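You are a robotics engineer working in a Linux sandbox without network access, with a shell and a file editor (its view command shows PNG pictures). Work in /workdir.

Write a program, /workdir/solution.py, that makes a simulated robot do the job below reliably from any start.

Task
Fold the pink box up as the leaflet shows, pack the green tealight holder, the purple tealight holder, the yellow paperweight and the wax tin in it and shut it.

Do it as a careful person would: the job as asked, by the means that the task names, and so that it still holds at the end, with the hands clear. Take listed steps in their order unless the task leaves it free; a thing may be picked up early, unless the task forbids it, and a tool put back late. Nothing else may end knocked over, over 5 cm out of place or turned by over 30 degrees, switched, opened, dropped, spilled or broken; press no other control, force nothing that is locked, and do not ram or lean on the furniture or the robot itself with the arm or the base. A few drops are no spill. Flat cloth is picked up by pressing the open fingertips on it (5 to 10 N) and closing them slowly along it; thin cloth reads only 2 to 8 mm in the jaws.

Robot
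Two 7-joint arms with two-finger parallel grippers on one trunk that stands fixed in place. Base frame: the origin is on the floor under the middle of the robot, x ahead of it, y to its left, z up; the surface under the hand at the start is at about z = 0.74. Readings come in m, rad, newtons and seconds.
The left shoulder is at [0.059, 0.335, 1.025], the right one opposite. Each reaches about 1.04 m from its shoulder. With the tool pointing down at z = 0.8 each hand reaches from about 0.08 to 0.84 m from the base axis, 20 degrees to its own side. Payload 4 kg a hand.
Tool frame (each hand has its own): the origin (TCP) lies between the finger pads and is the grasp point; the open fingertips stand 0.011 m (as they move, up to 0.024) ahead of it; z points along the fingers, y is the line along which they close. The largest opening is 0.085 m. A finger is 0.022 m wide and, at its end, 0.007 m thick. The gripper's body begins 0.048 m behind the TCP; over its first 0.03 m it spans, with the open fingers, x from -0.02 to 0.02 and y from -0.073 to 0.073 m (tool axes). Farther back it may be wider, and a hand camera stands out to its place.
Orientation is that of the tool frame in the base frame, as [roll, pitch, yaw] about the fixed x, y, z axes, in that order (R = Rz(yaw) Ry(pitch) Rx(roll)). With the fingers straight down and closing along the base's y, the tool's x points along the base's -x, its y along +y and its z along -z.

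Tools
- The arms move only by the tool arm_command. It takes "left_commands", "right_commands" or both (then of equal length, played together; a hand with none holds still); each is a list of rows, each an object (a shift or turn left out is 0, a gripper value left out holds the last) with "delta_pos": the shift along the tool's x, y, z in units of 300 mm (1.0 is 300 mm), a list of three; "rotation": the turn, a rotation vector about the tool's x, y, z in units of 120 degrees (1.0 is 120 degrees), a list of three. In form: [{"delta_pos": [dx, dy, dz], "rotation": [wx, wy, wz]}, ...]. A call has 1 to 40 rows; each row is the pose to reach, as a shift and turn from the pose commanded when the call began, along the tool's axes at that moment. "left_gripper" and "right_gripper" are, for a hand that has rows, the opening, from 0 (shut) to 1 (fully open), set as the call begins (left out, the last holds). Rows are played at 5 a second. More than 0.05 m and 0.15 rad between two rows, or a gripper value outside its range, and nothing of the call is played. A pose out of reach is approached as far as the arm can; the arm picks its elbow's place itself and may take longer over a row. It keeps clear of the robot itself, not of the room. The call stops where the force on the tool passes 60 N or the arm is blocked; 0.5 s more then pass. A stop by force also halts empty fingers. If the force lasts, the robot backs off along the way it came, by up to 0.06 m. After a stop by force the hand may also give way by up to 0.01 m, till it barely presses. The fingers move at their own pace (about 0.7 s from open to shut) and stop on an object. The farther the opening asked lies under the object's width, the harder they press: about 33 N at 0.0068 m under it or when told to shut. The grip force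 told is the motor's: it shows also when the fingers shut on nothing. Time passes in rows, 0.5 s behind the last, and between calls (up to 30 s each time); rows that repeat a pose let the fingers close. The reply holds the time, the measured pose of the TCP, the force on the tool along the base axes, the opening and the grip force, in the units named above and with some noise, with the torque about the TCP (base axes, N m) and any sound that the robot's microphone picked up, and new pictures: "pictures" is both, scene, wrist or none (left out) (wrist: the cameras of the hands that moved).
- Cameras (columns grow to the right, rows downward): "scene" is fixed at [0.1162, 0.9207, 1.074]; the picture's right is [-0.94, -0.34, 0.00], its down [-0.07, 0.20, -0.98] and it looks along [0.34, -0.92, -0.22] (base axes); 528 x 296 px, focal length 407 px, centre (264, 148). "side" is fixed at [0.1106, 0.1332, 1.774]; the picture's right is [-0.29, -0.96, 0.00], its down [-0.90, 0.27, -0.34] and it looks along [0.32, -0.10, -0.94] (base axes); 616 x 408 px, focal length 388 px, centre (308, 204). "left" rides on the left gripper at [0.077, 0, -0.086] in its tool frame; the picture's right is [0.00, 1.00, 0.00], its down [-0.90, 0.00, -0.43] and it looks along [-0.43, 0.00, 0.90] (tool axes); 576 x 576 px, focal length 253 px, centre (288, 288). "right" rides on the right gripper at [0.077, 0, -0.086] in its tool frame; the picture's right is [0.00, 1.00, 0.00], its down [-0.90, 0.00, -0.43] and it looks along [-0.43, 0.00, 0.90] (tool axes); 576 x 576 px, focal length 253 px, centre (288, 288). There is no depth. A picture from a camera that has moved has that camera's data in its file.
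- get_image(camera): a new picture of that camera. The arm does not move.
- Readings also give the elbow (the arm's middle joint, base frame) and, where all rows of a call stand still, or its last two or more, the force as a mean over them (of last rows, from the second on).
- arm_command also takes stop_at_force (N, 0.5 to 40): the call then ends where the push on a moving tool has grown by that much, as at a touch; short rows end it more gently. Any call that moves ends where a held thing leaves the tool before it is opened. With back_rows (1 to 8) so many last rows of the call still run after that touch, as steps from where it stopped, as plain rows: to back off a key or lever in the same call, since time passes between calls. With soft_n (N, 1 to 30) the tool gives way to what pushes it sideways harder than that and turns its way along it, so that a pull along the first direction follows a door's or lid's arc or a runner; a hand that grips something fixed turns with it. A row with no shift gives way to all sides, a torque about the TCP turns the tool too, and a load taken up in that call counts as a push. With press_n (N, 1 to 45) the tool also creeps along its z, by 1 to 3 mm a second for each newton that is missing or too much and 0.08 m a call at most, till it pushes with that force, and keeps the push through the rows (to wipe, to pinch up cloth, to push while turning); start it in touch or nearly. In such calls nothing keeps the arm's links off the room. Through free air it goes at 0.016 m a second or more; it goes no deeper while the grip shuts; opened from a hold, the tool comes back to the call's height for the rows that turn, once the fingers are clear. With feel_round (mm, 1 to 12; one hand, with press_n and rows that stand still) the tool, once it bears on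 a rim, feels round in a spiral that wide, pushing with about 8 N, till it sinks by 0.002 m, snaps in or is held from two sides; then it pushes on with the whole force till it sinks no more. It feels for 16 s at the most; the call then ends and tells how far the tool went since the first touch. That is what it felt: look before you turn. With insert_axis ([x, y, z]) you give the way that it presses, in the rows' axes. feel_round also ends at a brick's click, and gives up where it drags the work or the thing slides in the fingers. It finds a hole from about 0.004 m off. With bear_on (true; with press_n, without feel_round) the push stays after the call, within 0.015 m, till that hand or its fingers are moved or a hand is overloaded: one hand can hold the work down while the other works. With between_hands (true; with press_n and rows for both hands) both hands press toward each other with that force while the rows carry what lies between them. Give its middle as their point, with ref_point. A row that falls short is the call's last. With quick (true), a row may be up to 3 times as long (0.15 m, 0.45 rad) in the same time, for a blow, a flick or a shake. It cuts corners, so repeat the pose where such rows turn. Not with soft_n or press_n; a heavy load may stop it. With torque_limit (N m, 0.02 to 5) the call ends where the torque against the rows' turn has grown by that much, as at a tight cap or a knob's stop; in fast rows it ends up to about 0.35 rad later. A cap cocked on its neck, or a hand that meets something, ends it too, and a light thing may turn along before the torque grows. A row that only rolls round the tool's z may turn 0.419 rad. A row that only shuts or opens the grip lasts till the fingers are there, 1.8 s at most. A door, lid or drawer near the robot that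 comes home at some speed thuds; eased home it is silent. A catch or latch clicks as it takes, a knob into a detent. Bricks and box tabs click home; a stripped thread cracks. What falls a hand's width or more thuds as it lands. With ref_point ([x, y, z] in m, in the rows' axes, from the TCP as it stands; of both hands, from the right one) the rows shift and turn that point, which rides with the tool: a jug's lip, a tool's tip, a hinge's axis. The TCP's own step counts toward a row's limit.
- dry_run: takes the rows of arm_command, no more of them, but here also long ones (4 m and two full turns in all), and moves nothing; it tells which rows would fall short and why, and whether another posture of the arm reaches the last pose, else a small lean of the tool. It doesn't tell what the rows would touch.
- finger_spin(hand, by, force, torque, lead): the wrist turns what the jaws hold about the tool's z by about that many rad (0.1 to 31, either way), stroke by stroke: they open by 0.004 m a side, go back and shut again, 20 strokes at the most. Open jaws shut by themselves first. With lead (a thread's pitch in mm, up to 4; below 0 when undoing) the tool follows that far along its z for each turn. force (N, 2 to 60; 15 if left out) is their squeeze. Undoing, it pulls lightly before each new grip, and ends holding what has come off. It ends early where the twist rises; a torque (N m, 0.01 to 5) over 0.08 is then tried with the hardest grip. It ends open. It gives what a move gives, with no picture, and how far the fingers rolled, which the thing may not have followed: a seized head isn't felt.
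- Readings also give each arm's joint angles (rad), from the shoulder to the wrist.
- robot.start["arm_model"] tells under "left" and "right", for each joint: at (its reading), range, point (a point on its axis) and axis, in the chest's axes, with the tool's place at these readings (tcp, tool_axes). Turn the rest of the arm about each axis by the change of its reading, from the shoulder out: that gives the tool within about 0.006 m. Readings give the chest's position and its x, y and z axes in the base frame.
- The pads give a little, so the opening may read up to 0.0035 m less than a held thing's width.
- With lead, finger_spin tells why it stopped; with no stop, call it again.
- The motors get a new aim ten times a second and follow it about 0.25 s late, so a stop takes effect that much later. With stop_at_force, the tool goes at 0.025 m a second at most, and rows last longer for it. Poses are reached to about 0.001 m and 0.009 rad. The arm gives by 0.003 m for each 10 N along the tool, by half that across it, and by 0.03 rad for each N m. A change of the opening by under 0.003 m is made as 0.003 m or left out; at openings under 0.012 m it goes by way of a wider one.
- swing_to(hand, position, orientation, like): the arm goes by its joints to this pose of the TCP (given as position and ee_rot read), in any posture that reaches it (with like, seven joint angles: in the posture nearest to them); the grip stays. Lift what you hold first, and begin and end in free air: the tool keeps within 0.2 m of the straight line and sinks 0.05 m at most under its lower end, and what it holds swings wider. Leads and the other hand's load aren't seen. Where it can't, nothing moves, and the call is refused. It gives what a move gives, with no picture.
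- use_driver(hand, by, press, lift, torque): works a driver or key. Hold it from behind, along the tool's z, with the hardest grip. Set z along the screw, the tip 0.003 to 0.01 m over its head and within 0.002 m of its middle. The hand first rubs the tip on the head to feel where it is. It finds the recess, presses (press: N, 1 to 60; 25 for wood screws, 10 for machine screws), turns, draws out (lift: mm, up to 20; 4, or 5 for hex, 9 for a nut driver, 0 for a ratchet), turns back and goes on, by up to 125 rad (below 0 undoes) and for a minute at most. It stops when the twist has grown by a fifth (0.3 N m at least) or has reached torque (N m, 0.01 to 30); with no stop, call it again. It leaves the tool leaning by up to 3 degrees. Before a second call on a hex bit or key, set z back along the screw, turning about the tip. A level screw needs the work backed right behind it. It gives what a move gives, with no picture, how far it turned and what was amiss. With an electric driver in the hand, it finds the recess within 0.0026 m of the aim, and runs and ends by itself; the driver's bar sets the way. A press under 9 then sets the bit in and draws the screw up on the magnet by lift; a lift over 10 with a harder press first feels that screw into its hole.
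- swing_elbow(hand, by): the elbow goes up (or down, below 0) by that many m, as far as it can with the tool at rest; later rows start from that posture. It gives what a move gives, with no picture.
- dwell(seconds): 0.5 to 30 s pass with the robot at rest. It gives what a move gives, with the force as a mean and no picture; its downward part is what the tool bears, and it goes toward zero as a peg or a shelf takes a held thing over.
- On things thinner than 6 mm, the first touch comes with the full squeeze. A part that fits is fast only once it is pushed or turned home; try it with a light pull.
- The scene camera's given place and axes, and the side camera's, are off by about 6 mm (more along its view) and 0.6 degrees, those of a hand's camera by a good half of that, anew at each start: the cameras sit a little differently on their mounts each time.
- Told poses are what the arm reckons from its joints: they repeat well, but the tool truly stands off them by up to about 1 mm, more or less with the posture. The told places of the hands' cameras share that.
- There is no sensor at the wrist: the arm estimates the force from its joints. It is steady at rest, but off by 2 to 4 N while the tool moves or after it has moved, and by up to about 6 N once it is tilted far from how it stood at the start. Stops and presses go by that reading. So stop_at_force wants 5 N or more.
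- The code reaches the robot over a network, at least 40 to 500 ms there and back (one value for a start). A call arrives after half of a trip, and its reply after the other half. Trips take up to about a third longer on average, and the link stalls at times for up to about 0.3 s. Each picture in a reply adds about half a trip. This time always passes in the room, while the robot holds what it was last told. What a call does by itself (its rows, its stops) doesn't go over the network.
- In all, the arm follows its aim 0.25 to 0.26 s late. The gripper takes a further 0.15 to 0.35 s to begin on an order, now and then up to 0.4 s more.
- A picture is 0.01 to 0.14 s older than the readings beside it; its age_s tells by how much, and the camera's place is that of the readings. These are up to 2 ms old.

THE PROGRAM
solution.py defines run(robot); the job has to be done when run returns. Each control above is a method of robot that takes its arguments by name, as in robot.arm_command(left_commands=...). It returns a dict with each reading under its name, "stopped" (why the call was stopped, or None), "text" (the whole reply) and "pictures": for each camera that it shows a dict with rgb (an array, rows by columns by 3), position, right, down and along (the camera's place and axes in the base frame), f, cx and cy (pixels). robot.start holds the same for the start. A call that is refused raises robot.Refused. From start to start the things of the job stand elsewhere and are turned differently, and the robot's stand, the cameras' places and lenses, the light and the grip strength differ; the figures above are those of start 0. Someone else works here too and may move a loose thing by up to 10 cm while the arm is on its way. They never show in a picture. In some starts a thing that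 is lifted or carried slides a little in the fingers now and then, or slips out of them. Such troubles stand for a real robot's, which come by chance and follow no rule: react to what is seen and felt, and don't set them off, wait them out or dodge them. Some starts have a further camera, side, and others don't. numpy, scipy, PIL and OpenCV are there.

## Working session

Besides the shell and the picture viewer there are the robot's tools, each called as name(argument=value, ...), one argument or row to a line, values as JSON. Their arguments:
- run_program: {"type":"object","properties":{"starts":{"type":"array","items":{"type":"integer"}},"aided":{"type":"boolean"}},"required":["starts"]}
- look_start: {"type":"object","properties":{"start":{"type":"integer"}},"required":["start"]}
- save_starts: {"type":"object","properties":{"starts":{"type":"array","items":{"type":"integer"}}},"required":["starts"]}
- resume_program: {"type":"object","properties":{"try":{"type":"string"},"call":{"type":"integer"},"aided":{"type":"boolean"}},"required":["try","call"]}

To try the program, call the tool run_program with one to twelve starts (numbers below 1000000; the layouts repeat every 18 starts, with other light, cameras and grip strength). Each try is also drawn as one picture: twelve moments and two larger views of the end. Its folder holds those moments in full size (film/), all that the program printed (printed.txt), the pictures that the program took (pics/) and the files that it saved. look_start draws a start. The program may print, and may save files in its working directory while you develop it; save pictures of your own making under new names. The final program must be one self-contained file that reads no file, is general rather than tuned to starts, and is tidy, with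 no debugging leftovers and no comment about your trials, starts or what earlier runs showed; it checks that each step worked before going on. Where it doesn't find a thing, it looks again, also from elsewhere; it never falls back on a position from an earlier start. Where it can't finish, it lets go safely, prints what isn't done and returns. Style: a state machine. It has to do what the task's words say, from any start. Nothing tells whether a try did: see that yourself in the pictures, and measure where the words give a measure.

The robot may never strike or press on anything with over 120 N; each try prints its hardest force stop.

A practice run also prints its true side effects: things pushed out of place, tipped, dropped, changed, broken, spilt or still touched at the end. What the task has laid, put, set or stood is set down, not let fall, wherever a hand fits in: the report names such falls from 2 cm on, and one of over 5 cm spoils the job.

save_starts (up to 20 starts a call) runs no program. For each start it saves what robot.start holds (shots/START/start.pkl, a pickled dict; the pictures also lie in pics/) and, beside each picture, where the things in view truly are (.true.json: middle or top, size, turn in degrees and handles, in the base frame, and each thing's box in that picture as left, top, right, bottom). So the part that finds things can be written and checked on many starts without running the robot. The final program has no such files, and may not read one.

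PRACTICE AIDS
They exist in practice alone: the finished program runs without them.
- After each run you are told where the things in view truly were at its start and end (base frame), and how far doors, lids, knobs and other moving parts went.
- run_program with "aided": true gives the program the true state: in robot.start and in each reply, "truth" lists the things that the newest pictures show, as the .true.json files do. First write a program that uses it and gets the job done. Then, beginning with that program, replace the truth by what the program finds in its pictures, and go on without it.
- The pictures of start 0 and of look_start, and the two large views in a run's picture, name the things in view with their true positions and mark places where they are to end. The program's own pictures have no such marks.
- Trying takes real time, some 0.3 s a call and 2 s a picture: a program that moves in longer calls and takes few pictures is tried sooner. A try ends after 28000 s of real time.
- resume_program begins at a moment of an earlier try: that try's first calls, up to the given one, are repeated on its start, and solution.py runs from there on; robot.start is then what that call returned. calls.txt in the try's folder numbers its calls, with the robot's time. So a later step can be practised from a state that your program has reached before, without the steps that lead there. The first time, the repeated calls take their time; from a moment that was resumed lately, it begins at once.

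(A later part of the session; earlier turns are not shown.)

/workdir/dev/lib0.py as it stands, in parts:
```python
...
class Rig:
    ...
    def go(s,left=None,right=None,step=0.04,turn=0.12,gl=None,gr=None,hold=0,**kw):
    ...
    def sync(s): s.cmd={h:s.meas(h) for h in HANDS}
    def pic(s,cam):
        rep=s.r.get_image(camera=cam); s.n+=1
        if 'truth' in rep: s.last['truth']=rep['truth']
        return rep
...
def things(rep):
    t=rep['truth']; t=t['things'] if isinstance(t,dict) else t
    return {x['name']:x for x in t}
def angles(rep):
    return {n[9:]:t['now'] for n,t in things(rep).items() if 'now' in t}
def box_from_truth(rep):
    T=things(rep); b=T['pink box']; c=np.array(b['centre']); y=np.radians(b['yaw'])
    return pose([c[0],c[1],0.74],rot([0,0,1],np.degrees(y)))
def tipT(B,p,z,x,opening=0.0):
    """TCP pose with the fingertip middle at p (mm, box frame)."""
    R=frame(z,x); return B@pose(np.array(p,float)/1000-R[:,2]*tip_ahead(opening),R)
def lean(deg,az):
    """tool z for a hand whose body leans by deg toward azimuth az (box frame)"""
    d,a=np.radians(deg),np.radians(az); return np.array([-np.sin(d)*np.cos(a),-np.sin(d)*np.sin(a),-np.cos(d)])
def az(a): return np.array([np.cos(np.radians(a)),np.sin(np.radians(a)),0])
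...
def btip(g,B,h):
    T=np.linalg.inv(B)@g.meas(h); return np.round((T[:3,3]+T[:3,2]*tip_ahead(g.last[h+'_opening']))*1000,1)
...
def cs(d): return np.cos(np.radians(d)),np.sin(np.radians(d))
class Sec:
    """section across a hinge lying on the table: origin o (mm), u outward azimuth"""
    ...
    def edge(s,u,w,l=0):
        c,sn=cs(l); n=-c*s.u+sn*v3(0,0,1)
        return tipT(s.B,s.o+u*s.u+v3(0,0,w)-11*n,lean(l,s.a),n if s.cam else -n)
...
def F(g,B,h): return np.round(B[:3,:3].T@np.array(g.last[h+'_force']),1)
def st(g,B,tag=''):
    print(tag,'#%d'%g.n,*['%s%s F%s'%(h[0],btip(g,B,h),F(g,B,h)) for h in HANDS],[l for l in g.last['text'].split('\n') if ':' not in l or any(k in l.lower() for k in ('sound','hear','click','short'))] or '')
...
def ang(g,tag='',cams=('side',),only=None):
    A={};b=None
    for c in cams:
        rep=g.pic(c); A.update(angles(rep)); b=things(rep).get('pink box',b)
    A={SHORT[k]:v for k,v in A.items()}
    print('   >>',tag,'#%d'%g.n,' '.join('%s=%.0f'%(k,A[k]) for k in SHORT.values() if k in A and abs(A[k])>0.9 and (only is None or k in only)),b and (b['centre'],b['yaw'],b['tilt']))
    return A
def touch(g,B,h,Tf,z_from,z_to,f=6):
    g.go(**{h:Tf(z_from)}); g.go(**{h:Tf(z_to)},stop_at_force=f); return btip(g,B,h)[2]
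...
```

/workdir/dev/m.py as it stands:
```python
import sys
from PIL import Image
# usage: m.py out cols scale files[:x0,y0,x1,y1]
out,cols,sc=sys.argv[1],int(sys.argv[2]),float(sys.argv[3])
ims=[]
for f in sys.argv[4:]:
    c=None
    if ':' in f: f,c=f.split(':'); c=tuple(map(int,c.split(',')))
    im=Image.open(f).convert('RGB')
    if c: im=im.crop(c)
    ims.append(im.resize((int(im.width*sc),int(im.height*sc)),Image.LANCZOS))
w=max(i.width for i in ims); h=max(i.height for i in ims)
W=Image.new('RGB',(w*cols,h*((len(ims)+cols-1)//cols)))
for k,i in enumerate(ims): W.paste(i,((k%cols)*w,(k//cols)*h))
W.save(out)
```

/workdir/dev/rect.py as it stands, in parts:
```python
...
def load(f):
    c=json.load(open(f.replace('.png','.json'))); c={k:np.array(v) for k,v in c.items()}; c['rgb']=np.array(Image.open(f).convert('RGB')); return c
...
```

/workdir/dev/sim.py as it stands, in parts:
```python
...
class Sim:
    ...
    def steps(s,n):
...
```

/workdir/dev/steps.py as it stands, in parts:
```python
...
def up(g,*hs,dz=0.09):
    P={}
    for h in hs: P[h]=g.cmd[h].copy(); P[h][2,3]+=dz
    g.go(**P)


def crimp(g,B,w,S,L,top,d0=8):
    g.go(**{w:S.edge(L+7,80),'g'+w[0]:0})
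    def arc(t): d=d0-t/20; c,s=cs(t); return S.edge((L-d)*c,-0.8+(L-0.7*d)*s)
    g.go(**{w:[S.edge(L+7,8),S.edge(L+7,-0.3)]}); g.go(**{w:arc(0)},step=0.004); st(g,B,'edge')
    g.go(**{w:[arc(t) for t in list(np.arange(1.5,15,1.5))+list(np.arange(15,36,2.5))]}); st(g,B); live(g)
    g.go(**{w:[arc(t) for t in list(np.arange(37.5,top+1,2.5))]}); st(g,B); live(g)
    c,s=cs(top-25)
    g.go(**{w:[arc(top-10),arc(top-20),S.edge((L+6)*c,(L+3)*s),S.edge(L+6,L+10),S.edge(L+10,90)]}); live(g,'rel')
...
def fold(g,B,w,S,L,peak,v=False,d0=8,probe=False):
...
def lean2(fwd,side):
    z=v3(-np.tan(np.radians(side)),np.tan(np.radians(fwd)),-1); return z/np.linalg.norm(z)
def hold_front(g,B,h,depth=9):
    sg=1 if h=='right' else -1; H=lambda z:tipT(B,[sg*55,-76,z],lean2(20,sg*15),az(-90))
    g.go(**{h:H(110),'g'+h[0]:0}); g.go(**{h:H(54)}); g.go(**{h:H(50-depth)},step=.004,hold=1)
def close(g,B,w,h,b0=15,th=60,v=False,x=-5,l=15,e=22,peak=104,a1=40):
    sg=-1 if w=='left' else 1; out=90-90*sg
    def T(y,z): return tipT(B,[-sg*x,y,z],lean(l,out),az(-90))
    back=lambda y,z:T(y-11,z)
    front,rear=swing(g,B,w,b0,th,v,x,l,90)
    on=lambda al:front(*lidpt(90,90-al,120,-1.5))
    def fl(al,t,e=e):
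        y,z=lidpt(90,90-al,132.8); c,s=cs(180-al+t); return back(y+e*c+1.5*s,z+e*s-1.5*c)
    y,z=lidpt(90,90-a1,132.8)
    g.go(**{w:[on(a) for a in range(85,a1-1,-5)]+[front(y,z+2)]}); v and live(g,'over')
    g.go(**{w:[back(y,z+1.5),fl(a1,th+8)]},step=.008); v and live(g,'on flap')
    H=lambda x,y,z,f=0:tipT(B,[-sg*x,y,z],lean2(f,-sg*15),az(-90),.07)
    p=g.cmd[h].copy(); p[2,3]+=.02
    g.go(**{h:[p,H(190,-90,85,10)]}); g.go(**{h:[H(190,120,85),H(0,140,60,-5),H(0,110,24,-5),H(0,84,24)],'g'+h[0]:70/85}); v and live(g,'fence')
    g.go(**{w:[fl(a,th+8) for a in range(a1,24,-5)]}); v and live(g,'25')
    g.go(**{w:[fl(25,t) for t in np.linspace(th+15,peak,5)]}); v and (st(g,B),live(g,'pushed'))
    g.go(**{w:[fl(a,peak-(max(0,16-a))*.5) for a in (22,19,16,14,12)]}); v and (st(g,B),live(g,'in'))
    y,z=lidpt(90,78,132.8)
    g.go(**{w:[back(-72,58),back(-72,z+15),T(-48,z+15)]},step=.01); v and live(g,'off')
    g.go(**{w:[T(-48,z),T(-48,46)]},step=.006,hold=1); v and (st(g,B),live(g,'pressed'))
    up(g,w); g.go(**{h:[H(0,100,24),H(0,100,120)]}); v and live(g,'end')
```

View /workdir/dev/a.png

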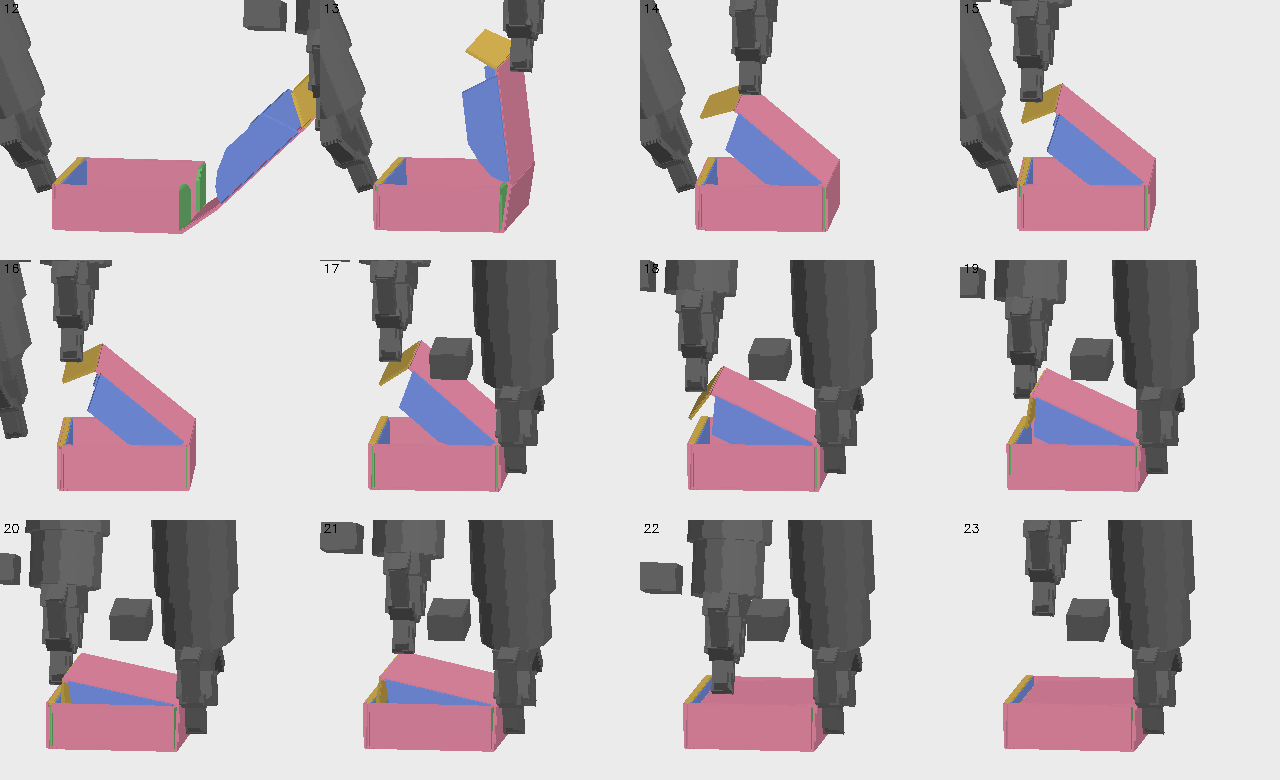

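```bash
cd /workdir && sed -i 's/H=lambda z:tipT(B,\[sg\*55,-76,z\]/H=lambda z:tipT(B,[sg*55,-59,z+4]/; s/T(-48,z),T(-48,46)/T(-48,z),T(-48,51)/' dev/steps.py
cat > dev/e5.py <<'E'
def run(robot):
    g=Rig(robot); B=box_from_truth(g.pic('side'))
    P=lambda x,y,z,cam,l=0,laz=0: tipT(B,[x,y,z],lean(l,laz),az(cam))
    g.go(left=P(-150,0,130,-90),right=P(0,0,120,0),gl=0,gr=0)
    g.go(right=P(0,0,8,0)); g.go(right=P(0,0,-1,0),step=.004); st(g,B,'press')
    g.go(right=P(0,-50,-1,0),step=.01); st(g,B,'drag'); up(g,'right',dz=.11)
    B=box_from_truth(g.pic('side')); ang(g,'dragged')
    z=touch(g,B,'left',lambda z:P(-15,310,z,-90) if z<0 else [P(-15,310,90,-90),P(-15,310,z,-90)],8,-5); print('z',z); g.go(left=P(-15,310,80,-90))
    H=lambda z:tipT(B,[20,150,z],lean2(15,15),az(0))
    g.go(right=H(110)); g.go(right=H(8)); g.go(right=H(-9),step=.004)
    crimp(g,B,'left',Sec(B,(-15,253.6),90,True,z-.5),40.7,105); ang(g,'flap')
    g.go(left=P(-130,230,110,-90)); up(g,'right'); B=box_from_truth(g.pic('side'))
    H=lambda z:tipT(B,[40,195,z],lean2(0,12),az(0))
    g.go(right=H(90)); g.go(right=H(8)); g.go(right=H(-9),step=.004)
    g.go(left=P(-130,203,90,-45))
    fold(g,B,'left',Sec(B,(-82.2,203),180,True,z-.5),41,170,v=True); ang(g,'Lw'); g.pic('left'); g.pic('scene')
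E
cat dev/lib0.py dev/steps.py dev/e5.py > solution.py
```

```text
(no output)
```

resume_program(
  try="025_start7",
  call=112,
  aided=true,
)

```text
start 7: the program ran to its end; ended at 300 s after 37 calls; force stops 0; side effects: post box lid is still touched; picture: runs/027_start7/film.png
truly, at the start (base frame, m): pink box middle [0.427, 0.036, 0.741], turned -103.0 degrees; green tealight holder middle [0.514, 0.244, 0.751], turned 124.0 degrees; pink box inside top [0.429, 0.035, 0.743], turned -103.0 degrees; purple tealight holder middle [0.476, -0.268, 0.751], turned -67.0 degrees; yellow paperweight middle [0.383, -0.204, 0.749], turned 157.0 degrees; wax tin middle [0.367, 0.279, 0.749], turned -1.0 degrees; pink box right back ear middle [0.495, -0.094, 0.741], turned to 0.0 degrees (shut 90.0, open 0.0); pink box right lid wing middle [0.59, -0.106, 0.741], turned to 0.0 degrees (shut 90.0, open 0.0); pink box left side middle [0.453, 0.144, 0.741], turned to 0.0 degrees (shut 90.0, open 0.0); pink box left front ear middle [0.358, 0.166, 0.741], turned to -0.0 degrees (shut 90.0, open 0.0); pink box left back ear middle [0.546, 0.122, 0.741], turned to 0.0 degrees (shut 90.0, open 0.0); pink box right side middle [0.402, -0.073, 0.741], turned to 0.0 degrees (shut 90.0, open 0.0); pink box back wall middle [0.521, 0.014, 0.741], turned to -0.0 degrees (shut 90.0, open 0.0); pink box lid middle [0.61, -0.007, 0.741], turned to 0.0 degrees (shut 90.0, open 0.0); pink box left lid wing middle [0.635, 0.09, 0.741], turned to 0.0 degrees (shut 90.0, open 0.0); pink box lid flap middle [0.694, -0.027, 0.741], turned to 0.0 degrees (shut 90.0, open 0.0)
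truly, at the end (base frame, m): pink box middle [0.407, 0.049, 0.742], turned -102.0 degrees; green tealight holder middle [0.514, 0.244, 0.751], turned 124.0 degrees; pink box inside top [0.408, 0.049, 0.743], turned -102.0 degrees; purple tealight holder middle [0.476, -0.268, 0.751], turned -67.0 degrees; yellow paperweight middle [0.383, -0.204, 0.749], turned 157.0 degrees; wax tin middle [0.367, 0.279, 0.749], turned -1.0 degrees; pink box lid middle [0.59, 0.009, 0.741], turned to 0.1 degrees (shut 90.0, open 0.0); pink box right lid wing middle [0.571, -0.089, 0.742], turned to 0.4 degrees (shut 90.0, open 0.0); pink box lid flap middle [0.668, -0.007, 0.757], turned to 48.7 degrees (shut 90.0, open 0.0); pink box left lid wing middle [0.614, 0.107, 0.741], turned to 0.0 degrees (shut 90.0, open 0.0); pink box back wall middle [0.501, 0.029, 0.741], turned to -0.1 degrees (shut 90.0, open 0.0); pink box right back ear middle [0.462, -0.024, 0.766], turned to 87.4 degrees (shut 90.0, open 0.0); pink box left back ear middle [0.488, 0.092, 0.766], turned to 85.7 degrees (shut 90.0, open 0.0); pink box right side middle [0.388, -0.036, 0.766], turned to 89.1 degrees (shut 90.0, open 0.0); pink box left side middle [0.425, 0.134, 0.766], turned to 89.1 degrees (shut 90.0, open 0.0); pink box wall top middle [0.34, 0.064, 0.791], turned to 88.8 degrees (shut 90.0, open 0.0)
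truly, parts that move: pink box right back ear turns from 90 (shut) to 0 (open) degrees: 0 at the start, 0 to 87.6 on the way, 87.4 at the end; pink box right lid wing turns from 90 (shut) to 0 (open) degrees: 0 at the start, 0 to 0.4 on the way, 0.4 at the end; pink box left side turns from 90 (shut) to 0 (open) degrees: 0 at the start, 0 to 89.2 on the way, 89.1 at the end; pink box left front ear turns from 90 (shut) to 0 (open) degrees: -0 at the start, -0 to 90.6 on the way, 89.6 at the end; pink box left back ear turns from 90 (shut) to 0 (open) degrees: 0 at the start, 0 to 85.9 on the way, 85.7 at the end; pink box right side turns from 90 (shut) to 0 (open) degrees: 0 at the start, 0 to 89.2 on the way, 89.1 at the end; pink box back wall turns from 90 (shut) to 0 (open) degrees: -0 at the start, -0.8 to 2.3 on the way, -0.1 at the end; pink box lid turns from 90 (shut) to 0 (open) degrees: 0 at the start, 0 to 0.1 on the way, 0.1 at the end
press #4 l[-150.    -0.1  129.7] F[ 0.2  1.2 -0.2] r[ 0.1 -0.8  2.9] F[ 1.8 -0.6  6.2] 
drag #5 l[-150.    -0.1  129.6] F[0.2 0.6 0.5] r[ -1.1 -47.3   2.8] F[0.6 4.5 7.2] 
   >> dragged #8 Ls=89 Rs=89 LF=90 RF=90 LB=86 RB=87 fw=89 top=89 in=90 ([0.408, 0.051, 0.742], -103.0, 0)
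z -0.3
edge #17 l[-18.6 303.9   0.2] F[ 0.3 12.8 -0.7] r[ 18.4 148.9   5. ] F[ 7.8 -6.5 26. ] 
 #18 l[-18.7 297.9  21.3] F[-2.3  9.6  0.5] r[ 18.3 148.9   5. ] F[ 7.3 -6.3 25.6] 
    >  Ls=89 Rs=89 LB=86 RB=87 flap=32
 #19 l[-17.1 256.5  41.2] F[-3.3  2.9  6.8] r[ 18.2 148.9   5. ] F[ 7.3 -6.  25.2] 
    >  Ls=89 Rs=89 LB=86 RB=87 in=90 flap=99
    > rel Ls=89 Rs=89 LB=86 RB=87 flap=49
   >> flap #21 Ls=89 Rs=89 LB=86 RB=87 in=90 flap=49 ([0.406, 0.05, 0.742], -102.0, 0)
edge #31 l[-134.5  204.1   -0.6] F[-9.6 -0.7  2.1] r[ 39.1 194.8   4.6] F[ 8.2 -5.7 23.3] 
    >  Ls=89 Rs=89 RF=90 LB=86 RB=87 in=90 flap=49
flat #33 l[-55.8 203.3   7.7] F[-0.6 -0.1 -0.4] r[ 38.9 195.1   4.7] F[ 8.3 -5.3 23.1] 
    >  Ls=89 Rs=89 RF=90 LB=86 RB=87 in=90 flap=49
    > rest Ls=89 Rs=89 RF=90 LB=86 RB=87 in=90 flap=49
   >> Lw #35 Ls=89 Rs=89 LB=86 RB=87 in=90 flap=49 ([0.407, 0.049, 0.742], -102.0, 0)
```

```bash
cd /workdir && tail -12 runs/027_start7/calls.txt && grep -A3 '^#3[12] ' runs/027_start7/log.txt | cut -c1-220; cat > dev/e5.py <<'E'
def run(robot):
    g=Rig(robot); B=box_from_truth(g.pic('side')); w='left'; L=41
    H=lambda z:tipT(B,[40,200,z],lean2(0,12),az(0))
    g.go(right=H(8)); g.go(right=H(-11),step=.004); st(g,B)
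    S=Sec(B,(-82.2,203),180,True,-.8)
    g.go(left=S.edge(48,70))
    for d,l,dz in ((8,0,0),(8,4,0),(11,0,0),(11,5,0),(14,6,0)):
        g.go(left=[S.edge(48,8,l),S.edge(48,-.3,l)]); g.go(left=S.edge(L-d,-.8,l),step=.004); print((d,l),btip(g,B,w),F(g,B,w))
        for z in (0.5,2,3.5,5):
            g.go(left=S.edge(L-d,z,l),step=.0008); print('  ',z,btip(g,B,w),F(g,B,w),angles(g.pic('side')).get('left lid wing'))
        g.go(left=S.edge(48,8,l),step=.004)
    ang(g)
E
cat dev/lib0.py dev/steps.py dev/e5.py > solution.py
```

```text
138 272.3 s arm_command
139 274.0 s arm_command
140 276.2 s arm_command
141 278.4 s arm_command
142 279.7 s arm_command
143 281.3 s arm_command
144 287.6 s arm_command
145 295.6 s arm_command
146 298.6 s arm_command
147 298.8 s get_image
148 299.2 s get_image
149 299.6 s get_image
#31 t=281.3 rows=4 {}
   left want [0.6308 0.1302 0.7626] err [2.7 7.6 1. ] rot 0.7 F [1.3, 9.5, 2.1] q [0.063, 1.07, -0.578, 1.197, 0.602, 1.04, 1.077]
#32 t=287.6 rows=28 {}
   left want [0.6277 0.1156 0.7951] err [ 0.4 -0.8  1. ] rot 0.3 F [-0.3, -0.6, -0.1] q [0.091, 1.03, -0.599, 1.173, 0.572, 1.098, 1.072]
#33 t=295.6 rows=36 {}
   left want [0.6171 0.0656 0.7707] err [0.3 0.  0.8] rot 0.4 F [0.0, 0.6, -0.4] q [0.054, 1.094, -0.667, 1.185, 0.489, 0.988, 1.11]
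```

resume_program(
  try="027_start7",
  call=146,
  aided=true,
)

```text
start 7: the program ran to its end; ended at 358 s after 60 calls; force stops 0; side effects: post box lid is still touched; picture: runs/028_start7/film.png
truly, at the start (base frame, m): pink box middle [0.427, 0.036, 0.741], turned -103.0 degrees; green tealight holder middle [0.514, 0.244, 0.751], turned 124.0 degrees; pink box inside top [0.429, 0.035, 0.743], turned -103.0 degrees; purple tealight holder middle [0.476, -0.268, 0.751], turned -67.0 degrees; yellow paperweight middle [0.383, -0.204, 0.749], turned 157.0 degrees; wax tin middle [0.367, 0.279, 0.749], turned -1.0 degrees; pink box right back ear middle [0.495, -0.094, 0.741], turned to 0.0 degrees (shut 90.0, open 0.0); pink box right lid wing middle [0.59, -0.106, 0.741], turned to 0.0 degrees (shut 90.0, open 0.0); pink box left side middle [0.453, 0.144, 0.741], turned to 0.0 degrees (shut 90.0, open 0.0); pink box left front ear middle [0.358, 0.166, 0.741], turned to -0.0 degrees (shut 90.0, open 0.0); pink box left back ear middle [0.546, 0.122, 0.741], turned to 0.0 degrees (shut 90.0, open 0.0); pink box right side middle [0.402, -0.073, 0.741], turned to 0.0 degrees (shut 90.0, open 0.0); pink box back wall middle [0.521, 0.014, 0.741], turned to -0.0 degrees (shut 90.0, open 0.0); pink box lid middle [0.61, -0.007, 0.741], turned to 0.0 degrees (shut 90.0, open 0.0); pink box left lid wing middle [0.635, 0.09, 0.741], turned to 0.0 degrees (shut 90.0, open 0.0); pink box lid flap middle [0.694, -0.027, 0.741], turned to 0.0 degrees (shut 90.0, open 0.0)
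truly, at the end (base frame, m): pink box middle [0.412, 0.049, 0.742], turned -102.0 degrees; green tealight holder middle [0.514, 0.244, 0.751], turned 124.0 degrees; pink box inside top [0.413, 0.048, 0.743], turned -102.0 degrees; purple tealight holder middle [0.476, -0.268, 0.751], turned -67.0 degrees; yellow paperweight middle [0.383, -0.204, 0.749], turned 157.0 degrees; wax tin middle [0.367, 0.279, 0.749], turned -1.0 degrees; pink box left lid wing middle [0.619, 0.107, 0.742], turned to 1.9 degrees (shut 90.0, open 0.0); pink box lid middle [0.595, 0.009, 0.741], turned to 0.1 degrees (shut 90.0, open 0.0); pink box right lid wing middle [0.577, -0.089, 0.742], turned to 0.8 degrees (shut 90.0, open 0.0); pink box lid flap middle [0.673, -0.007, 0.756], turned to 48.6 degrees (shut 90.0, open 0.0); pink box back wall middle [0.506, 0.028, 0.741], turned to -0.2 degrees (shut 90.0, open 0.0); pink box right back ear middle [0.467, -0.024, 0.766], turned to 87.3 degrees (shut 90.0, open 0.0); pink box left back ear middle [0.493, 0.092, 0.766], turned to 85.7 degrees (shut 90.0, open 0.0); pink box right side middle [0.394, -0.036, 0.766], turned to 89.1 degrees (shut 90.0, open 0.0); pink box left side middle [0.43, 0.134, 0.766], turned to 89.1 degrees (shut 90.0, open 0.0); pink box inner wall middle [0.348, 0.062, 0.767], turned to 90.4 degrees (shut 90.0, open 0.0)
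truly, parts that move: pink box right back ear turns from 90 (shut) to 0 (open) degrees: 0 at the start, 0 to 87.4 on the way, 87.3 at the end; pink box right lid wing turns from 90 (shut) to 0 (open) degrees: 0 at the start, 0 to 0.8 on the way, 0.8 at the end; pink box left side turns from 90 (shut) to 0 (open) degrees: 0 at the start, 0 to 89.2 on the way, 89.1 at the end; pink box left front ear turns from 90 (shut) to 0 (open) degrees: -0 at the start, -0 to -0 on the way, -0 at the end; pink box left back ear turns from 90 (shut) to 0 (open) degrees: 0 at the start, 0 to 85.8 on the way, 85.7 at the end; pink box right side turns from 90 (shut) to 0 (open) degrees: 0 at the start, 0 to 89.2 on the way, 89.1 at the end; pink box back wall turns from 90 (shut) to 0 (open) degrees: -0 at the start, -0.2 to -0 on the way, -0.2 at the end; pink box lid turns from 90 (shut) to 0 (open) degrees: 0 at the start, 0 to 0.1 on the way, 0.1 at the end
 #3 l[-122.6  202.1   70.6] F[0.3 0.2 0.1] r[ 38.  197.8   4.3] F[ 11.9 -15.   46.6] 
(8, 0) [-135.9  201.9   -0.4] [-11.   -0.8   1.3]
   0.5 [-135.8  202.    -0.4] [-12.2  -1.1   0.1] 0.1
   2 [-135.7  201.8    0.1] [-10.8   0.9  -0.9] 1.0
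   3.5 [-135.7  202.2    1.8] [-10.8   1.4  -1.7] 3.1
   5 [-135.4  202.1    3.1] [-11.1   1.2  -1.7] 4.9
(8, 4) [-135.6  202.7   -0.1] [-12.2  -1.3   4.8]
   0.5 [-135.6  202.7   -0.1] [-12.1  -0.1   1.7] 1.6
   2 [-135.5  202.7   -0.1] [-12.1   0.5   0.1] 1.7
   3.5 [-135.4  202.9    0.8] [-11.9   0.8  -0.7] 2.6
   5 [-135.1  203.     2. ] [-11.4   1.1  -1.6] 4.5
(11, 0) [-135.5  202.3   -0.3] [-14.8  -0.7   2.7]
   0.5 [-135.5  202.3   -0.2] [-14.5   0.7  -0.4] 2.0
   2 [-135.5  202.4    0.1] [-14.4   1.2  -1.4] 2.5
   3.5 [-135.5  202.4    1.5] [-12.9   0.5  -1.4] 4.3
   5 [-135.4  202.5    2.9] [-11.7   2.3  -1.2] 6.7
(11, 5) [-135.4  203.3    0. ] [-13.3  -2.3   5. ]
   0.5 [-135.3  203.4    0. ] [-13.6  -0.2   3.2] 0.5
   2 [-135.3  203.4    0.1] [-13.4   1.1  -0.1] 0.6
   3.5 [-135.1  203.4    0.5] [-13.    1.5  -0.5] 1.3
   5 [-134.9  203.6    2. ] [-12.7   0.1  -0.3] 3.1
(14, 6) [-135.2  203.1    0.3] [-16.2  -2.4   5.6]
   0.5 [-135.   203.2    0.3] [-15.3  -0.7   3.5] 1.4
   2 [-135.   203.2    0.3] [-15.2  -0.2   1.9] 1.4
   3.5 [-135.   203.3    0.5] [-15.8   0.   -0.6] 1.7
   5 [-135.   203.1    1.6] [-14.8   1.5  -0.8] 3.4
   >>  #60 Ls=89 Rs=89 LB=86 RB=87 top=89 in=90 flap=49 Lw=2 ([0.412, 0.049, 0.742], -102.0, 0)
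```

```bash
cd /workdir && cat > dev/e5.py <<'E'
def run(robot):
    g=Rig(robot); up(g,'right',dz=.03); g.sync(); B=box_from_truth(g.pic('side')); w='left'; L=41
    H=lambda z:tipT(B,[40,195,z],lean2(0,12),az(0))
    g.go(right=H(8)); g.go(right=H(-9),step=.004); st(g,B)
    S=Sec(B,(-82.2,203),180,True,-.8)
    def arc(t): d=8-t/20; c,s=cs(t); return S.edge((L-d)*c,-0.8+(L-0.7*d)*s)
    g.go(left=[S.edge(48,70),S.edge(48,8),S.edge(48,-.3)]); g.go(left=arc(0),step=.004); st(g,B)
    for t in (3,6,9,12,15,18,24,30):
        g.go(left=[arc(t-1.5),arc(t)],step=.001); A=angles(g.last); print('  ',t,btip(g,B,w),F(g,B,w),A.get('left lid wing'),things(g.last)['pink box']['centre'],things(g.last)['pink box']['yaw'])
    g.pic('left')
E
cat dev/lib0.py dev/steps.py dev/e5.py > solution.py
```

```text
(no output)
```

resume_program(
  try="027_start7",
  call=146,
  aided=true,
)

```text
start 7: the program ran to its end; ended at 318 s after 15 calls; force stops 0; side effects: post box lid is still touched; picture: runs/029_start7/film.png
truly, at the start (base frame, m): pink box middle [0.427, 0.036, 0.741], turned -103.0 degrees; green tealight holder middle [0.514, 0.244, 0.751], turned 124.0 degrees; pink box inside top [0.429, 0.035, 0.743], turned -103.0 degrees; purple tealight holder middle [0.476, -0.268, 0.751], turned -67.0 degrees; yellow paperweight middle [0.383, -0.204, 0.749], turned 157.0 degrees; wax tin middle [0.367, 0.279, 0.749], turned -1.0 degrees; pink box right back ear middle [0.495, -0.094, 0.741], turned to 0.0 degrees (shut 90.0, open 0.0); pink box right lid wing middle [0.59, -0.106, 0.741], turned to 0.0 degrees (shut 90.0, open 0.0); pink box left side middle [0.453, 0.144, 0.741], turned to 0.0 degrees (shut 90.0, open 0.0); pink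 box left front ear middle [0.358, 0.166, 0.741], turned to -0.0 degrees (shut 90.0, open 0.0); pink box left back ear middle [0.546, 0.122, 0.741], turned to 0.0 degrees (shut 90.0, open 0.0); pink box right side middle [0.402, -0.073, 0.741], turned to 0.0 degrees (shut 90.0, open 0.0); pink box back wall middle [0.521, 0.014, 0.741], turned to -0.0 degrees (shut 90.0, open 0.0); pink box lid middle [0.61, -0.007, 0.741], turned to 0.0 degrees (shut 90.0, open 0.0); pink box left lid wing middle [0.635, 0.09, 0.741], turned to 0.0 degrees (shut 90.0, open 0.0); pink box lid flap middle [0.694, -0.027, 0.741], turned to 0.0 degrees (shut 90.0, open 0.0)
truly, at the end (base frame, m): pink box middle [0.407, 0.049, 0.742], turned -102.0 degrees; green tealight holder middle [0.514, 0.244, 0.751], turned 124.0 degrees; pink box inside top [0.408, 0.049, 0.743], turned -102.0 degrees; purple tealight holder middle [0.476, -0.268, 0.751], turned -67.0 degrees; yellow paperweight middle [0.383, -0.204, 0.749], turned 157.0 degrees; wax tin middle [0.367, 0.279, 0.749], turned -1.0 degrees; pink box left lid wing middle [0.614, 0.107, 0.742], turned to 0.2 degrees (shut 90.0, open 0.0); pink box lid middle [0.59, 0.009, 0.741], turned to 0.1 degrees (shut 90.0, open 0.0); pink box right lid wing middle [0.571, -0.09, 0.742], turned to 0.4 degrees (shut 90.0, open 0.0); pink box lid flap middle [0.668, -0.008, 0.757], turned to 48.7 degrees (shut 90.0, open 0.0); pink box back wall middle [0.501, 0.029, 0.741], turned to -0.1 degrees (shut 90.0, open 0.0); pink box right back ear middle [0.462, -0.024, 0.766], turned to 87.4 degrees (shut 90.0, open 0.0); pink box left back ear middle [0.488, 0.092, 0.766], turned to 85.7 degrees (shut 90.0, open 0.0); pink box right side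 middle [0.388, -0.036, 0.766], turned to 89.1 degrees (shut 90.0, open 0.0); pink box left side middle [0.425, 0.134, 0.766], turned to 89.1 degrees (shut 90.0, open 0.0); pink box wall top middle [0.34, 0.064, 0.791], turned to 88.8 degrees (shut 90.0, open 0.0)
truly, parts that move: pink box right back ear turns from 90 (shut) to 0 (open) degrees: 0 at the start, 0 to 87.4 on the way, 87.4 at the end; pink box right lid wing turns from 90 (shut) to 0 (open) degrees: 0 at the start, 0 to 0.4 on the way, 0.4 at the end; pink box left side turns from 90 (shut) to 0 (open) degrees: 0 at the start, 0 to 89.1 on the way, 89.1 at the end; pink box left front ear turns from 90 (shut) to 0 (open) degrees: -0 at the start, -0 to -0 on the way, -0 at the end; pink box left back ear turns from 90 (shut) to 0 (open) degrees: 0 at the start, 0 to 85.7 on the way, 85.7 at the end; pink box right side turns from 90 (shut) to 0 (open) degrees: 0 at the start, 0 to 89.1 on the way, 89.1 at the end; pink box back wall turns from 90 (shut) to 0 (open) degrees: -0 at the start, -0.1 to -0 on the way, -0.1 at the end; pink box lid turns from 90 (shut) to 0 (open) degrees: 0 at the start, 0 to 0.1 on the way, 0.1 at the end
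 #4 l[-123.   202.8   70. ] F[ 0.3 -0.8 -0.6] r[ 39.3 195.5   4.7] F[ 7.6 -7.  22.1] 
 #6 l[-134.3  202.4   -0.1] F[-9.6  0.2  2.6] r[ 39.3 195.6   4.7] F[ 7.6 -6.8 22.2] 
   3 [-134.3  202.4   -0.1] [-8.5  2.   0.4] 0.0 [0.407, 0.049, 0.742] -102.0
   6 [-134.2  202.5    1.2] [-7.9  2.2 -1.5] 1.9 [0.407, 0.049, 0.742] -102.0
   9 [-134.   202.5    2.6] [-8.7  1.5 -1.6] 4.0 [0.407, 0.049, 0.742] -102.0
   12 [-134.   202.6    4.2] [-8.7  1.7 -2.1] 6.4 [0.407, 0.049, 0.742] -102.0
   15 [-133.8  202.5    5.8] [-9.7  1.6 -2.4] 8.3 [0.407, 0.049, 0.742] -102.0
   18 [-133.3  202.7    8.1] [-9.8  1.3 -2.5] 11.6 [0.407, 0.049, 0.742] -102.0
   24 [-126.3  202.9   13.8] [ 0.1  0.9 -0.8] 0.2 [0.407, 0.049, 0.742] -102.0
   30 [-122.2  202.1   17.5] [-0.8  0.1  0.9] 0.2 [0.407, 0.049, 0.742] -102.0
```

```bash
cd /workdir
python3 - <<'E'
import pickle,json,numpy as np
S=pickle.load(open('shots/7/start.pkl','rb'))
print(S.keys()); print(json.dumps(S['arm_model']['left'],default=lambda x:np.round(x,4).tolist())[:1500])
print(S['text'][-900:])
E
grep -h -B1 -A2 'F \[[-0-9., ]*\] q' runs/028_start7/log.txt | sed -n '5,16p' | cut -c1-200
```

```text
dict_keys(['stopped', 'text', 't', 'left_position', 'left_ee_rot', 'left_force', 'left_ft_torque', 'left_opening', 'left_finger_force', 'left_joint angles', 'left_elbow', 'right_position', 'right_ee_rot', 'right_force', 'right_ft_torque', 'right_opening', 'right_finger_force', 'right_joint angles', 'right_elbow', 'chest position', 'chest axes', 'pictures', 'arm_model'])
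{"at": [-0.51609, 0.47927, -1.03655, 1.5495, 0.41905, 1.35507, 2.57558], "range": [[-3.05433, 3.05433], [-2.19911, 2.19911], [-3.05433, 3.05433], [0.03491, 2.53073], [-3.05433, 3.05433], [-2.04204, 2.04204], [-3.05433, 3.05433]], "point": [[0.06, 0.33, -0.1284], [0.0573, 0.3347, 0.0], [0.1386, 0.3881, 0.1867], [0.2203, 0.4307, 0.3759], [0.3899, 0.317, 0.3334], [0.4773, 0.2617, 0.3105], [0.477, 0.2618, 0.1431]], "axis": [[0.0, 0.0, -1.0], [-0.4936, 0.8697, 0.0], [0.401, 0.2276, 0.8873], [0.4129, 0.8198, -0.3969], [0.8261, -0.5206, -0.2159], [0.5333, 0.846, 0.0005], [-0.0013, 0.0014, -1.0]], "slides": [false, false, false, false, false, false, false], "tcp": [0.4768, 0.262, 0.001], "tool_axes": [[-1.0, -0.0035, 0.0013], [-0.0035, 1.0, 0.0014], [-0.0013, 0.0014, -1.0]]}
t: 0.0
left_position: [0.4766, 0.2622, 1.0259]
left_ee_rot: [3.14, -0.002, -3.138]
left_force: [0.0, 0.0, 0.0]
left_ft_torque: [0.0, 0.0, 0.0]
left_opening: 0.0853
left_finger_force: 0.0
left_joint angles: [-0.517, 0.48, -1.037, 1.55, 0.419, 1.354, 2.576]
left_elbow: [0.2198, 0.4309, 1.4011]
right_position: [0.5166, -0.17, 1.0328]
right_ee_rot: [-3.14, 0.0, -3.141]
right_force: [0.0, 0.0, 0.0]
right_ft_torque: [0.0, 0.0, 0.0]
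right_opening: 0.0853
right_finger_force: 0.1
right_joint angles: [-0.115, 0.543, -0.777, 1.326, 0.377, 1.421, 2.498]
right_elbow: [0.2718, -0.3621, 1.3869]
chest position: [-0.0002, 0.0, 1.0248]
chest axes: [[1.0, 0.0004, 0.0], [-0.0004, 1.0, 0.0], [0.0, 0.0, 1.0]]
#4 t=302.8 rows=1 {}
   left want [0.6349 0.1449 0.8334] err [-1.  -0.4  0.7] rot 0.3 F [1.0, 0.2, -0.9] q [0.03, 0.984, -0.632, 1.147, 0.559, 1.18, 1.133]
#5 t=304.1 rows=3 {}
   left want [0.6349 0.1449 0.7631] err [-0.5 -0.8  0.6] rot 0.3 F [-0.5, -1.7, 0.6] q [0.044, 1.075, -0.588, 1.192, 0.597, 1.045, 1.103]
#6 t=305.7 rows=4 {}
   left want [0.6318 0.1302 0.7626] err [1.  9.3 1.2] rot 1.0 F [1.5, 10.9, 1.3] q [0.066, 1.073, -0.576, 1.189, 0.6, 1.054, 1.08]
#7 t=306.9 rows=2 {}
   left want [0.6318 0.1302 0.7639] err [ 1.1  9.2 -0.1] rot 1.1 F [1.5, 12.2, 0.1] q [0.068, 1.073, -0.574, 1.185, 0.6, 1.058, 1.08]
#9 t=308.4 rows=2 {}
   left want [0.6318 0.1302 0.7654] err [ 0.9  9.1 -1.1] rot 1.1 F [3.1, 10.4, -0.9] q [0.066, 1.073, -0.576, 1.185, 0.6, 1.058, 1.08]
#11 t=310.0 rows=2 {}
   left want [0.6318 0.1302 0.7669] err [ 1.2  9.  -0.9] rot 1.1 F [3.6, 10.3, -1.7] q [0.066, 1.072, -0.576, 1.185, 0.599, 1.059, 1.08]
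```

```bash
cd /workdir && cat > dev/comp.py <<'E'
import re,glob,pickle,numpy as np
from scipy.spatial.transform import Rotation as Rot
from scipy.optimize import nnls
np.set_printoptions(precision=3,suppress=True,linewidth=160)
def fk(M,q):
    R=np.eye(3);t=np.zeros(3);P=[];A=[]
    for p,a,d in zip(M['point'],M['axis'],np.array(q)-M['at']):
        p=np.array(p);a=np.array(a)/np.linalg.norm(a);P.append(R@p+t);A.append(R@a);r=Rot.from_rotvec(a*d).as_matrix();t=R@(p-r@p)+t;R=R@r
    return R@M['tcp']+t,R@np.array(M['tool_axes']).T,np.array(P),np.array(A)
X=[];Y=[];tag=[];free=[]
for f in sorted(glob.glob('runs/0*/log.txt')):
    s=int(re.search(r'start(\d+)',f)[1]); AM=pickle.load(open('shots/%d/start.pkl'%s,'rb'))['arm_model']
    for blk in open(f).read().split('#')[1:]:
        if 'stop' in blk or '!' in blk or 'press_n' in blk: continue
        for m in re.finditer(r'(left|right) want \[(.*?)\] err \[(.*?)\] rot (\S+) F \[(.*?)\] q \[(.*?)\]',blk):
            e=np.array(m[3].split(),float);F=np.array(eval(m[5]));q=eval(m[6])
            if np.linalg.norm(F)<3: free.append(e)
            if np.linalg.norm(F)<8: continue
            p,R,P,A=fk(AM[m[1]],q); J=np.cross(A,p-P); Jt=np.cross(A,p+R[:,2]*.02-P)
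            X.append(np.column_stack([J[i]*(Jt[i]@F) for i in range(7)]+[F/1000]));Y.append(e);tag.append((f[5:8],m[1],F))
X=np.array(X);Y=np.array(Y);w=np.ones(len(Y),bool)
for it in range(6):
    c,_=nnls(X[w].reshape(-1,8),Y[w].ravel()); r=X@c-Y; n=np.linalg.norm(r,axis=1); w=n<np.percentile(n,75)
print(len(Y),c,'rms',np.sqrt((r[w]**2).mean(0)),'free err',np.median(np.abs(free),0))
for i in range(0,len(Y),len(Y)//25): print(tag[i],Y[i],X[i]@c)
E
python3 dev/comp.py
```

```text
101 [  0.822   1.435   0.974   0.75    0.      1.525   0.    230.996] rms [0.822 0.714 0.609] free err [0.3 0.3 0.4]
('012', 'right', array([-3. , -7.8, 17.3])) [0.3 0.  8.2] [ 1.178 -2.05   7.313]
('013', 'left', array([1.4, 9.2, 4.7])) [2.4 5.6 2.7] [1.606 6.031 2.079]
('013', 'right', array([ -2.2, -12.4,   7.7])) [-0.4 -6.   1.9] [-0.615 -7.333  2.107]
('014', 'left', array([1.1, 8.9, 4. ])) [2.1 5.9 2.4] [1.28  5.888 1.654]
('014', 'right', array([-4.9, -4.9, 18.3])) [-0.2  0.1  8.3] [ 0.064 -0.072  8.23 ]
('017', 'right', array([-4.9, -4. , 18.3])) [ 0.4  0.1 10.3] [-0.594  0.285 10.973]
('018', 'right', array([-7.9, -3.9, 25.6])) [ 0.1  0.6 16. ] [-1.701  1.514 15.48 ]
('018', 'left', array([-2.9,  2. , 10.2])) [ 1.3 -0.5  6.7] [ 0.177 -0.253  4.38 ]
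('018', 'left', array([ 1.4, -1.2,  8.9])) [ 1.4 -0.5  2.4] [ 2.063 -1.719  4.32 ]
('019', 'left', array([1.7, 1.2, 8.3])) [ 2.8 -0.7  6. ] [ 2.288 -0.135  4.149]
('021', 'right', array([-6.9, -6. , 23.1])) [ 0.1  0.8 13.8] [-0.753  0.458 12.98 ]
('022', 'right', array([-9.1, -7.9, 30.2])) [ 0.6  0.6 17.4] [-1.027  0.572 16.926]
('023', 'right', array([-1.7,  0.8, 18.8])) [2.5 1.9 6.9] [ 2.507  3.932 13.675]
('023', 'left', array([ 9.3,  0.3, 14.3])) [ 8.9 -2.   9.8] [ 7.982 -1.98   8.54 ]
('025', 'right', array([-0.1, -3.9, 13. ])) [1.1 0.4 6.6] [ 1.828 -0.132  7.235]
('027', 'right', array([-6.6, -6.7, 26.5])) [ 0.1  0.6 14.1] [ 4.06   0.637 17.214]
('027', 'right', array([-7.9, -6.9, 23.5])) [-0.3  0.8 13.6] [ 1.639 -0.395 15.348]
('028', 'left', array([ 1.5, 10.9,  1.3])) [1.  9.3 1.2] [1.803 8.909 0.406]
('028', 'left', array([ 3.5, 10.6, -1.7])) [ 1.1  8.8 -1.1] [ 2.218  9.02  -1.303]
('028', 'left', array([ 3.3, 11.5, -0.7])) [ 1.8  8.6 -1.1] [ 2.536  9.603 -0.662]
('028', 'left', array([ 4.2, 13.8, -1.4])) [ 2.  11.6 -1.1] [ 2.89  11.678 -1.171]
('028', 'left', array([ 2.6, 13.4,  3.2])) [ 2.8 11.3  1.3] [ 3.297 10.712  1.959]
('028', 'left', array([ 1. , 16.3,  5.6])) [ 3.1 14.   3.1] [ 3.112 12.728  3.044]
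('028', 'left', array([ 4.6, 14.2, -0.8])) [ 3.  13.9 -1.4] [ 3.553 11.825 -0.608]
('029', 'left', array([ 3.8,  7.3, -1.5])) [ 1.2  7.4 -0.9] [ 2.333  6.32  -0.751]
('029', 'left', array([ 3.3,  9.3, -2.5])) [ 1.4  7.3 -1.5] [ 1.821  8.    -1.884]
```

```bash
cd /workdir && cat dev/fit0.py dev/fit1.py | cut -c1-260; grep -h '!' runs/025_start7/log.txt runs/024_start7/log.txt | sort | uniq -c | sort -rn | head -12 | cut -c1-250; python3 dev/m.py dev/a.png 6 0.42 $(for s in $(seq 0 17); do echo shots/$s/pics/000_side.png; done)
```

```text
import numpy as np, cv2, sys, glob, json
sys.path.insert(0,'dev')
from rect import load
from scipy.spatial.transform import Rotation as Rot
from scipy.optimize import least_squares
from scipy.ndimage import map_coordinates
from PIL import Image, ImageDraw
np.set_printoptions(precision=2,suppress=True,linewidth=200)
def pink(rgb):
    f=rgb.astype(np.float32); return (f[...,0]+f[...,2]-2*f[...,1])
def cam(c,m):
    R=np.column_stack([c['right'],c['down'],c['along']]); return c['position']+R@m[:3]/1000, R@Rot.from_rotvec(np.radians(m[3:])).as_matrix()
def proj(c,m,b,P):
    a=np.radians(b[2]); W=np.stack([b[0]+P[:,0]*np.cos(a)-P[:,1]*np.sin(a),b[1]+P[:,0]*np.sin(a)+P[:,1]*np.cos(a),740+P[:,2]],1)/1000
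    p,R=cam(c,m); Q=(W-p)@R; return np.stack([c['cx']-.5+c['f']*Q[:,0]/Q[:,2],c['cy']-.5+c['f']*Q[:,1]/Q[:,2]],1)
def samples(segs):
    P=[];N=[];I=[]
    for k,(a,b) in enumerate(segs):
        for sg in (1,-1):
            A,Bb=np.array(a)*[sg,1],np.array(b)*[sg,1]; L=np.linalg.norm(Bb-A); d=(Bb-A)/L; n=np.array([d[1],-d[0]])*sg
            for t in np.arange(3,L-2.9,3): P.append([*(A+t*d),3]); N.append([*n,0]); I.append((k,t/L))
    return np.array(P),np.array(N),np.array(I)
def edges(c,m,b,P,N,w):
    u=proj(c,m,b,P); d=proj(c,m,b,P+N)-u; T=np.stack([N[:,1],-N[:,0],N[:,2]],1); t=proj(c,m,b,P+T)-u
    n=np.stack([t[:,1],-t[:,0]],1); n/=np.linalg.norm(n,axis=1)[:,None]; n*=np.sign((n*d).sum(1))[:,None]
    s=np.arange(-w-3,w+3.01,.5); S=u[:,None]+s[None,:,None]*n[:,None]
    v=map_coordinates(c['pk'],[S[...,1],S[...,0]],order=1,cval=np.nan); br=map_coordinates(c['rgb'][...,0].astype('f'),[S[...,1],S[...,0]],order=1)
    g=v[:,:-4]-v[:,4:]; g=np.nan_to_num(g,nan=-99); i=g[:,4:-4].argmax(1)+4; r=np.arange(len(u))
    hi=v[r,i-3]; lo=v[r,np.minimum(i+7,len(s)-1)]
    ww=np.clip(np.stack([g[r,i+k] for k in range(-3,4)],1)-.3*g[r,i][:,None],0,None); off=s[i+2]+.5*(ww*np.arange(-3,4)).sum(1)/(ww.sum(1)+1e-9)
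    ok=(hi-lo>35)&(br[r,np.minimum(i+8,len(s)-1)]>110)&(hi>45)
    return u+off[:,None]*n,n,ok,(n*d).sum(1)
def fit(cs,b,segs):
    P,N,I=samples(segs); x=np.r_[b,np.zeros(12)]
    for w in (8,4,2,2):
        E=[edges(c,x[3+6*c['h']:9+6*c['h']],x[:3],P,N,w) for c in cs]
        def res(x,mm=False):
            out=[((e[0]-proj(c,x[3+6*c['h']:9+6*c['h']],x[:3],P))*e[1]).sum(1)[e[2]]/(e[3][e[2]] if mm else 1) for c,e in zip(cs,E)]
            return np.concatenate(out+[x[3:]/np.tile([3.5]*3+[.35]*3,2)])
        x=least_squares(res,x,loss='soft_l1',f_scale=.5).x
    r=res(x,True)[:-12]; J=np.concatenate([I[e[2]] for e in E])
    return x,r,J
if __name__=='__main__':
    segs=[((0,-174),(33,-174)),((35,-177),(64,-177)),((66,-174),(81,-174)),((81,-174),(83,-127.5)),((88.5,-126.7),(124.2,-126.7)),((124.2,-126.7),(134.2,-106.7)),((134.2,-106.7),(134.2,-68)),((135.8,-68),(135.8,68)),((134.2,68),(134.2,103)),((134.2,103),(124.2
    ims=[]
    for run,b in (('020_start7',(427,36,-103)),('020_start3',(441,16,-95))):
        cs=[]
        for f in sorted(glob.glob('runs/%s/pics/*.png'%run)):
            if '000_' in f: continue
            c=load(f); c['h']=int('right' in f); c['pk']=cv2.GaussianBlur(pink(c['rgb']),(0,0),.6); cs.append(c)
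        x,r,J=fit(cs,b,segs); print(x,len(r),np.median(abs(r)))
        for k in range(len(segs)):
            m=J[:,0]==k; print(k,segs[k],m.sum(),np.polyval(np.polyfit(J[m,1],r[m],1),[0,1]) if m.sum()>5 else '')
        S=4; X,Y=np.meshgrid(np.arange(0,150,1/S),np.arange(310,100,-1/S)); X2,Y2=np.meshgrid(np.arange(0,150,1/S),np.arange(20,-190,-1/S))
        for c,(X,Y) in ((cs[3],(X,Y)),(cs[0],(X2,Y2))):
            u=proj(c,x[3:9],x[:3],np.stack([X.ravel(),Y.ravel(),0*X.ravel()+3],1)).astype('f').reshape(*X.shape,2); ims.append(cv2.remap(c['rgb'],u[...,0],u[...,1],cv2.INTER_CUBIC))
        break
    im=Image.fromarray(np.hstack(ims)); d=ImageDraw.Draw(im)
    for k,y1 in enumerate((310,20)):
        for xx in range(0,150,10):
            for yy in range(0,210,10): d.point([(k*600+xx*4,yy*4),(k*600+xx*4+1,yy*4)],fill=(0,0,0))
            d.text((k*600+xx*4,0),str(xx),fill=(0,0,0))
        for yy in range(10,210,10): d.text((k*600,yy*4-5),str(y1-yy),fill=(0,0,0))
    im.save('dev/a.png')
from fit0 import *
import fit0
segs=[((0,-174),(30,-174)),((35,-177),(62,-177)),((66,-174),(81,-174)),((80.6,-174),(83.5,-127.5)),((90,-127.9),(123.5,-127.9)),((123.6,-127.9),(133.6,-107.5)),((133.6,-106.7),(133.6,-68)),((135.3,-68),(135.3,68)),((133.6,68),(133.6,103)),((133.6,104),(123.6,1
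P,N,I=samples(segs)
def pr(c,m,b,P,ex):
    u=proj(c,m,b,P); r=(u-287.5)/c['f']; return 287.5+c['f']*r*(1+ex[0]/100+ex[1]/100*(r*r).sum(1))[:,None]+ex[2:4]
for run,b in (('020_start7',(427,36,-103)),('020_start3',(441,16,-95))):
    cs=[]
    for f in sorted(glob.glob('runs/%s/pics/*.png'%run)):
        if '000_' in f: continue
        c=load(f); c['h']=int('right' in f); c['pk']=cv2.GaussianBlur(pink(c['rgb']),(0,0),.6); cs.append(c)
    x,r,J=fit(cs,b,segs); print(run,x,np.median(abs(r)))
    E=[edges(c,x[3+6*c['h']:9+6*c['h']],x[:3],P,N,4) for c in cs]
    for name,use,pv in (('base',[0,0,0,0],0),('f',[1,0,0,0],0),('f+k',[1,1,0,0],0),('f+k+c',[1,1,1,1],0),('view',[0,0,0,0],1),('f+k+view',[1,1,0,0],1)):
        def res(y):
            out=[]
            for i,(c,e) in enumerate(zip(cs,E)):
                h=c['h']; m=y[3+6*h:9+6*h]+pv*y[23+6*i:29+6*i]
                out.append(((e[0]-pr(c,m,y[:3],P,y[15+4*h:19+4*h]*use))*e[1]).sum(1)[e[2]])
            return np.concatenate(out+[y[3:15]/np.tile([3.5]*3+[.35]*3,2),y[15:23]/5,y[23:]/np.tile([.7]*3+[.1]*3,len(cs))])
        s=least_squares(res,np.r_[x,np.zeros(8+6*len(cs))],loss='soft_l1',f_scale=.5); y=s.x
        print(' ',name,'%.3f'%np.median(abs(s.fun[:-20-6*len(cs)])),y[:23])
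    print(y[23:].reshape(-1,6))
print(json.load(open(f.replace('.png','.json'))))
      1    ! stopped in row 2 (right hand): the held thing left the tool; the commanded pose is now the measured one
      1    ! heard: click, click
```

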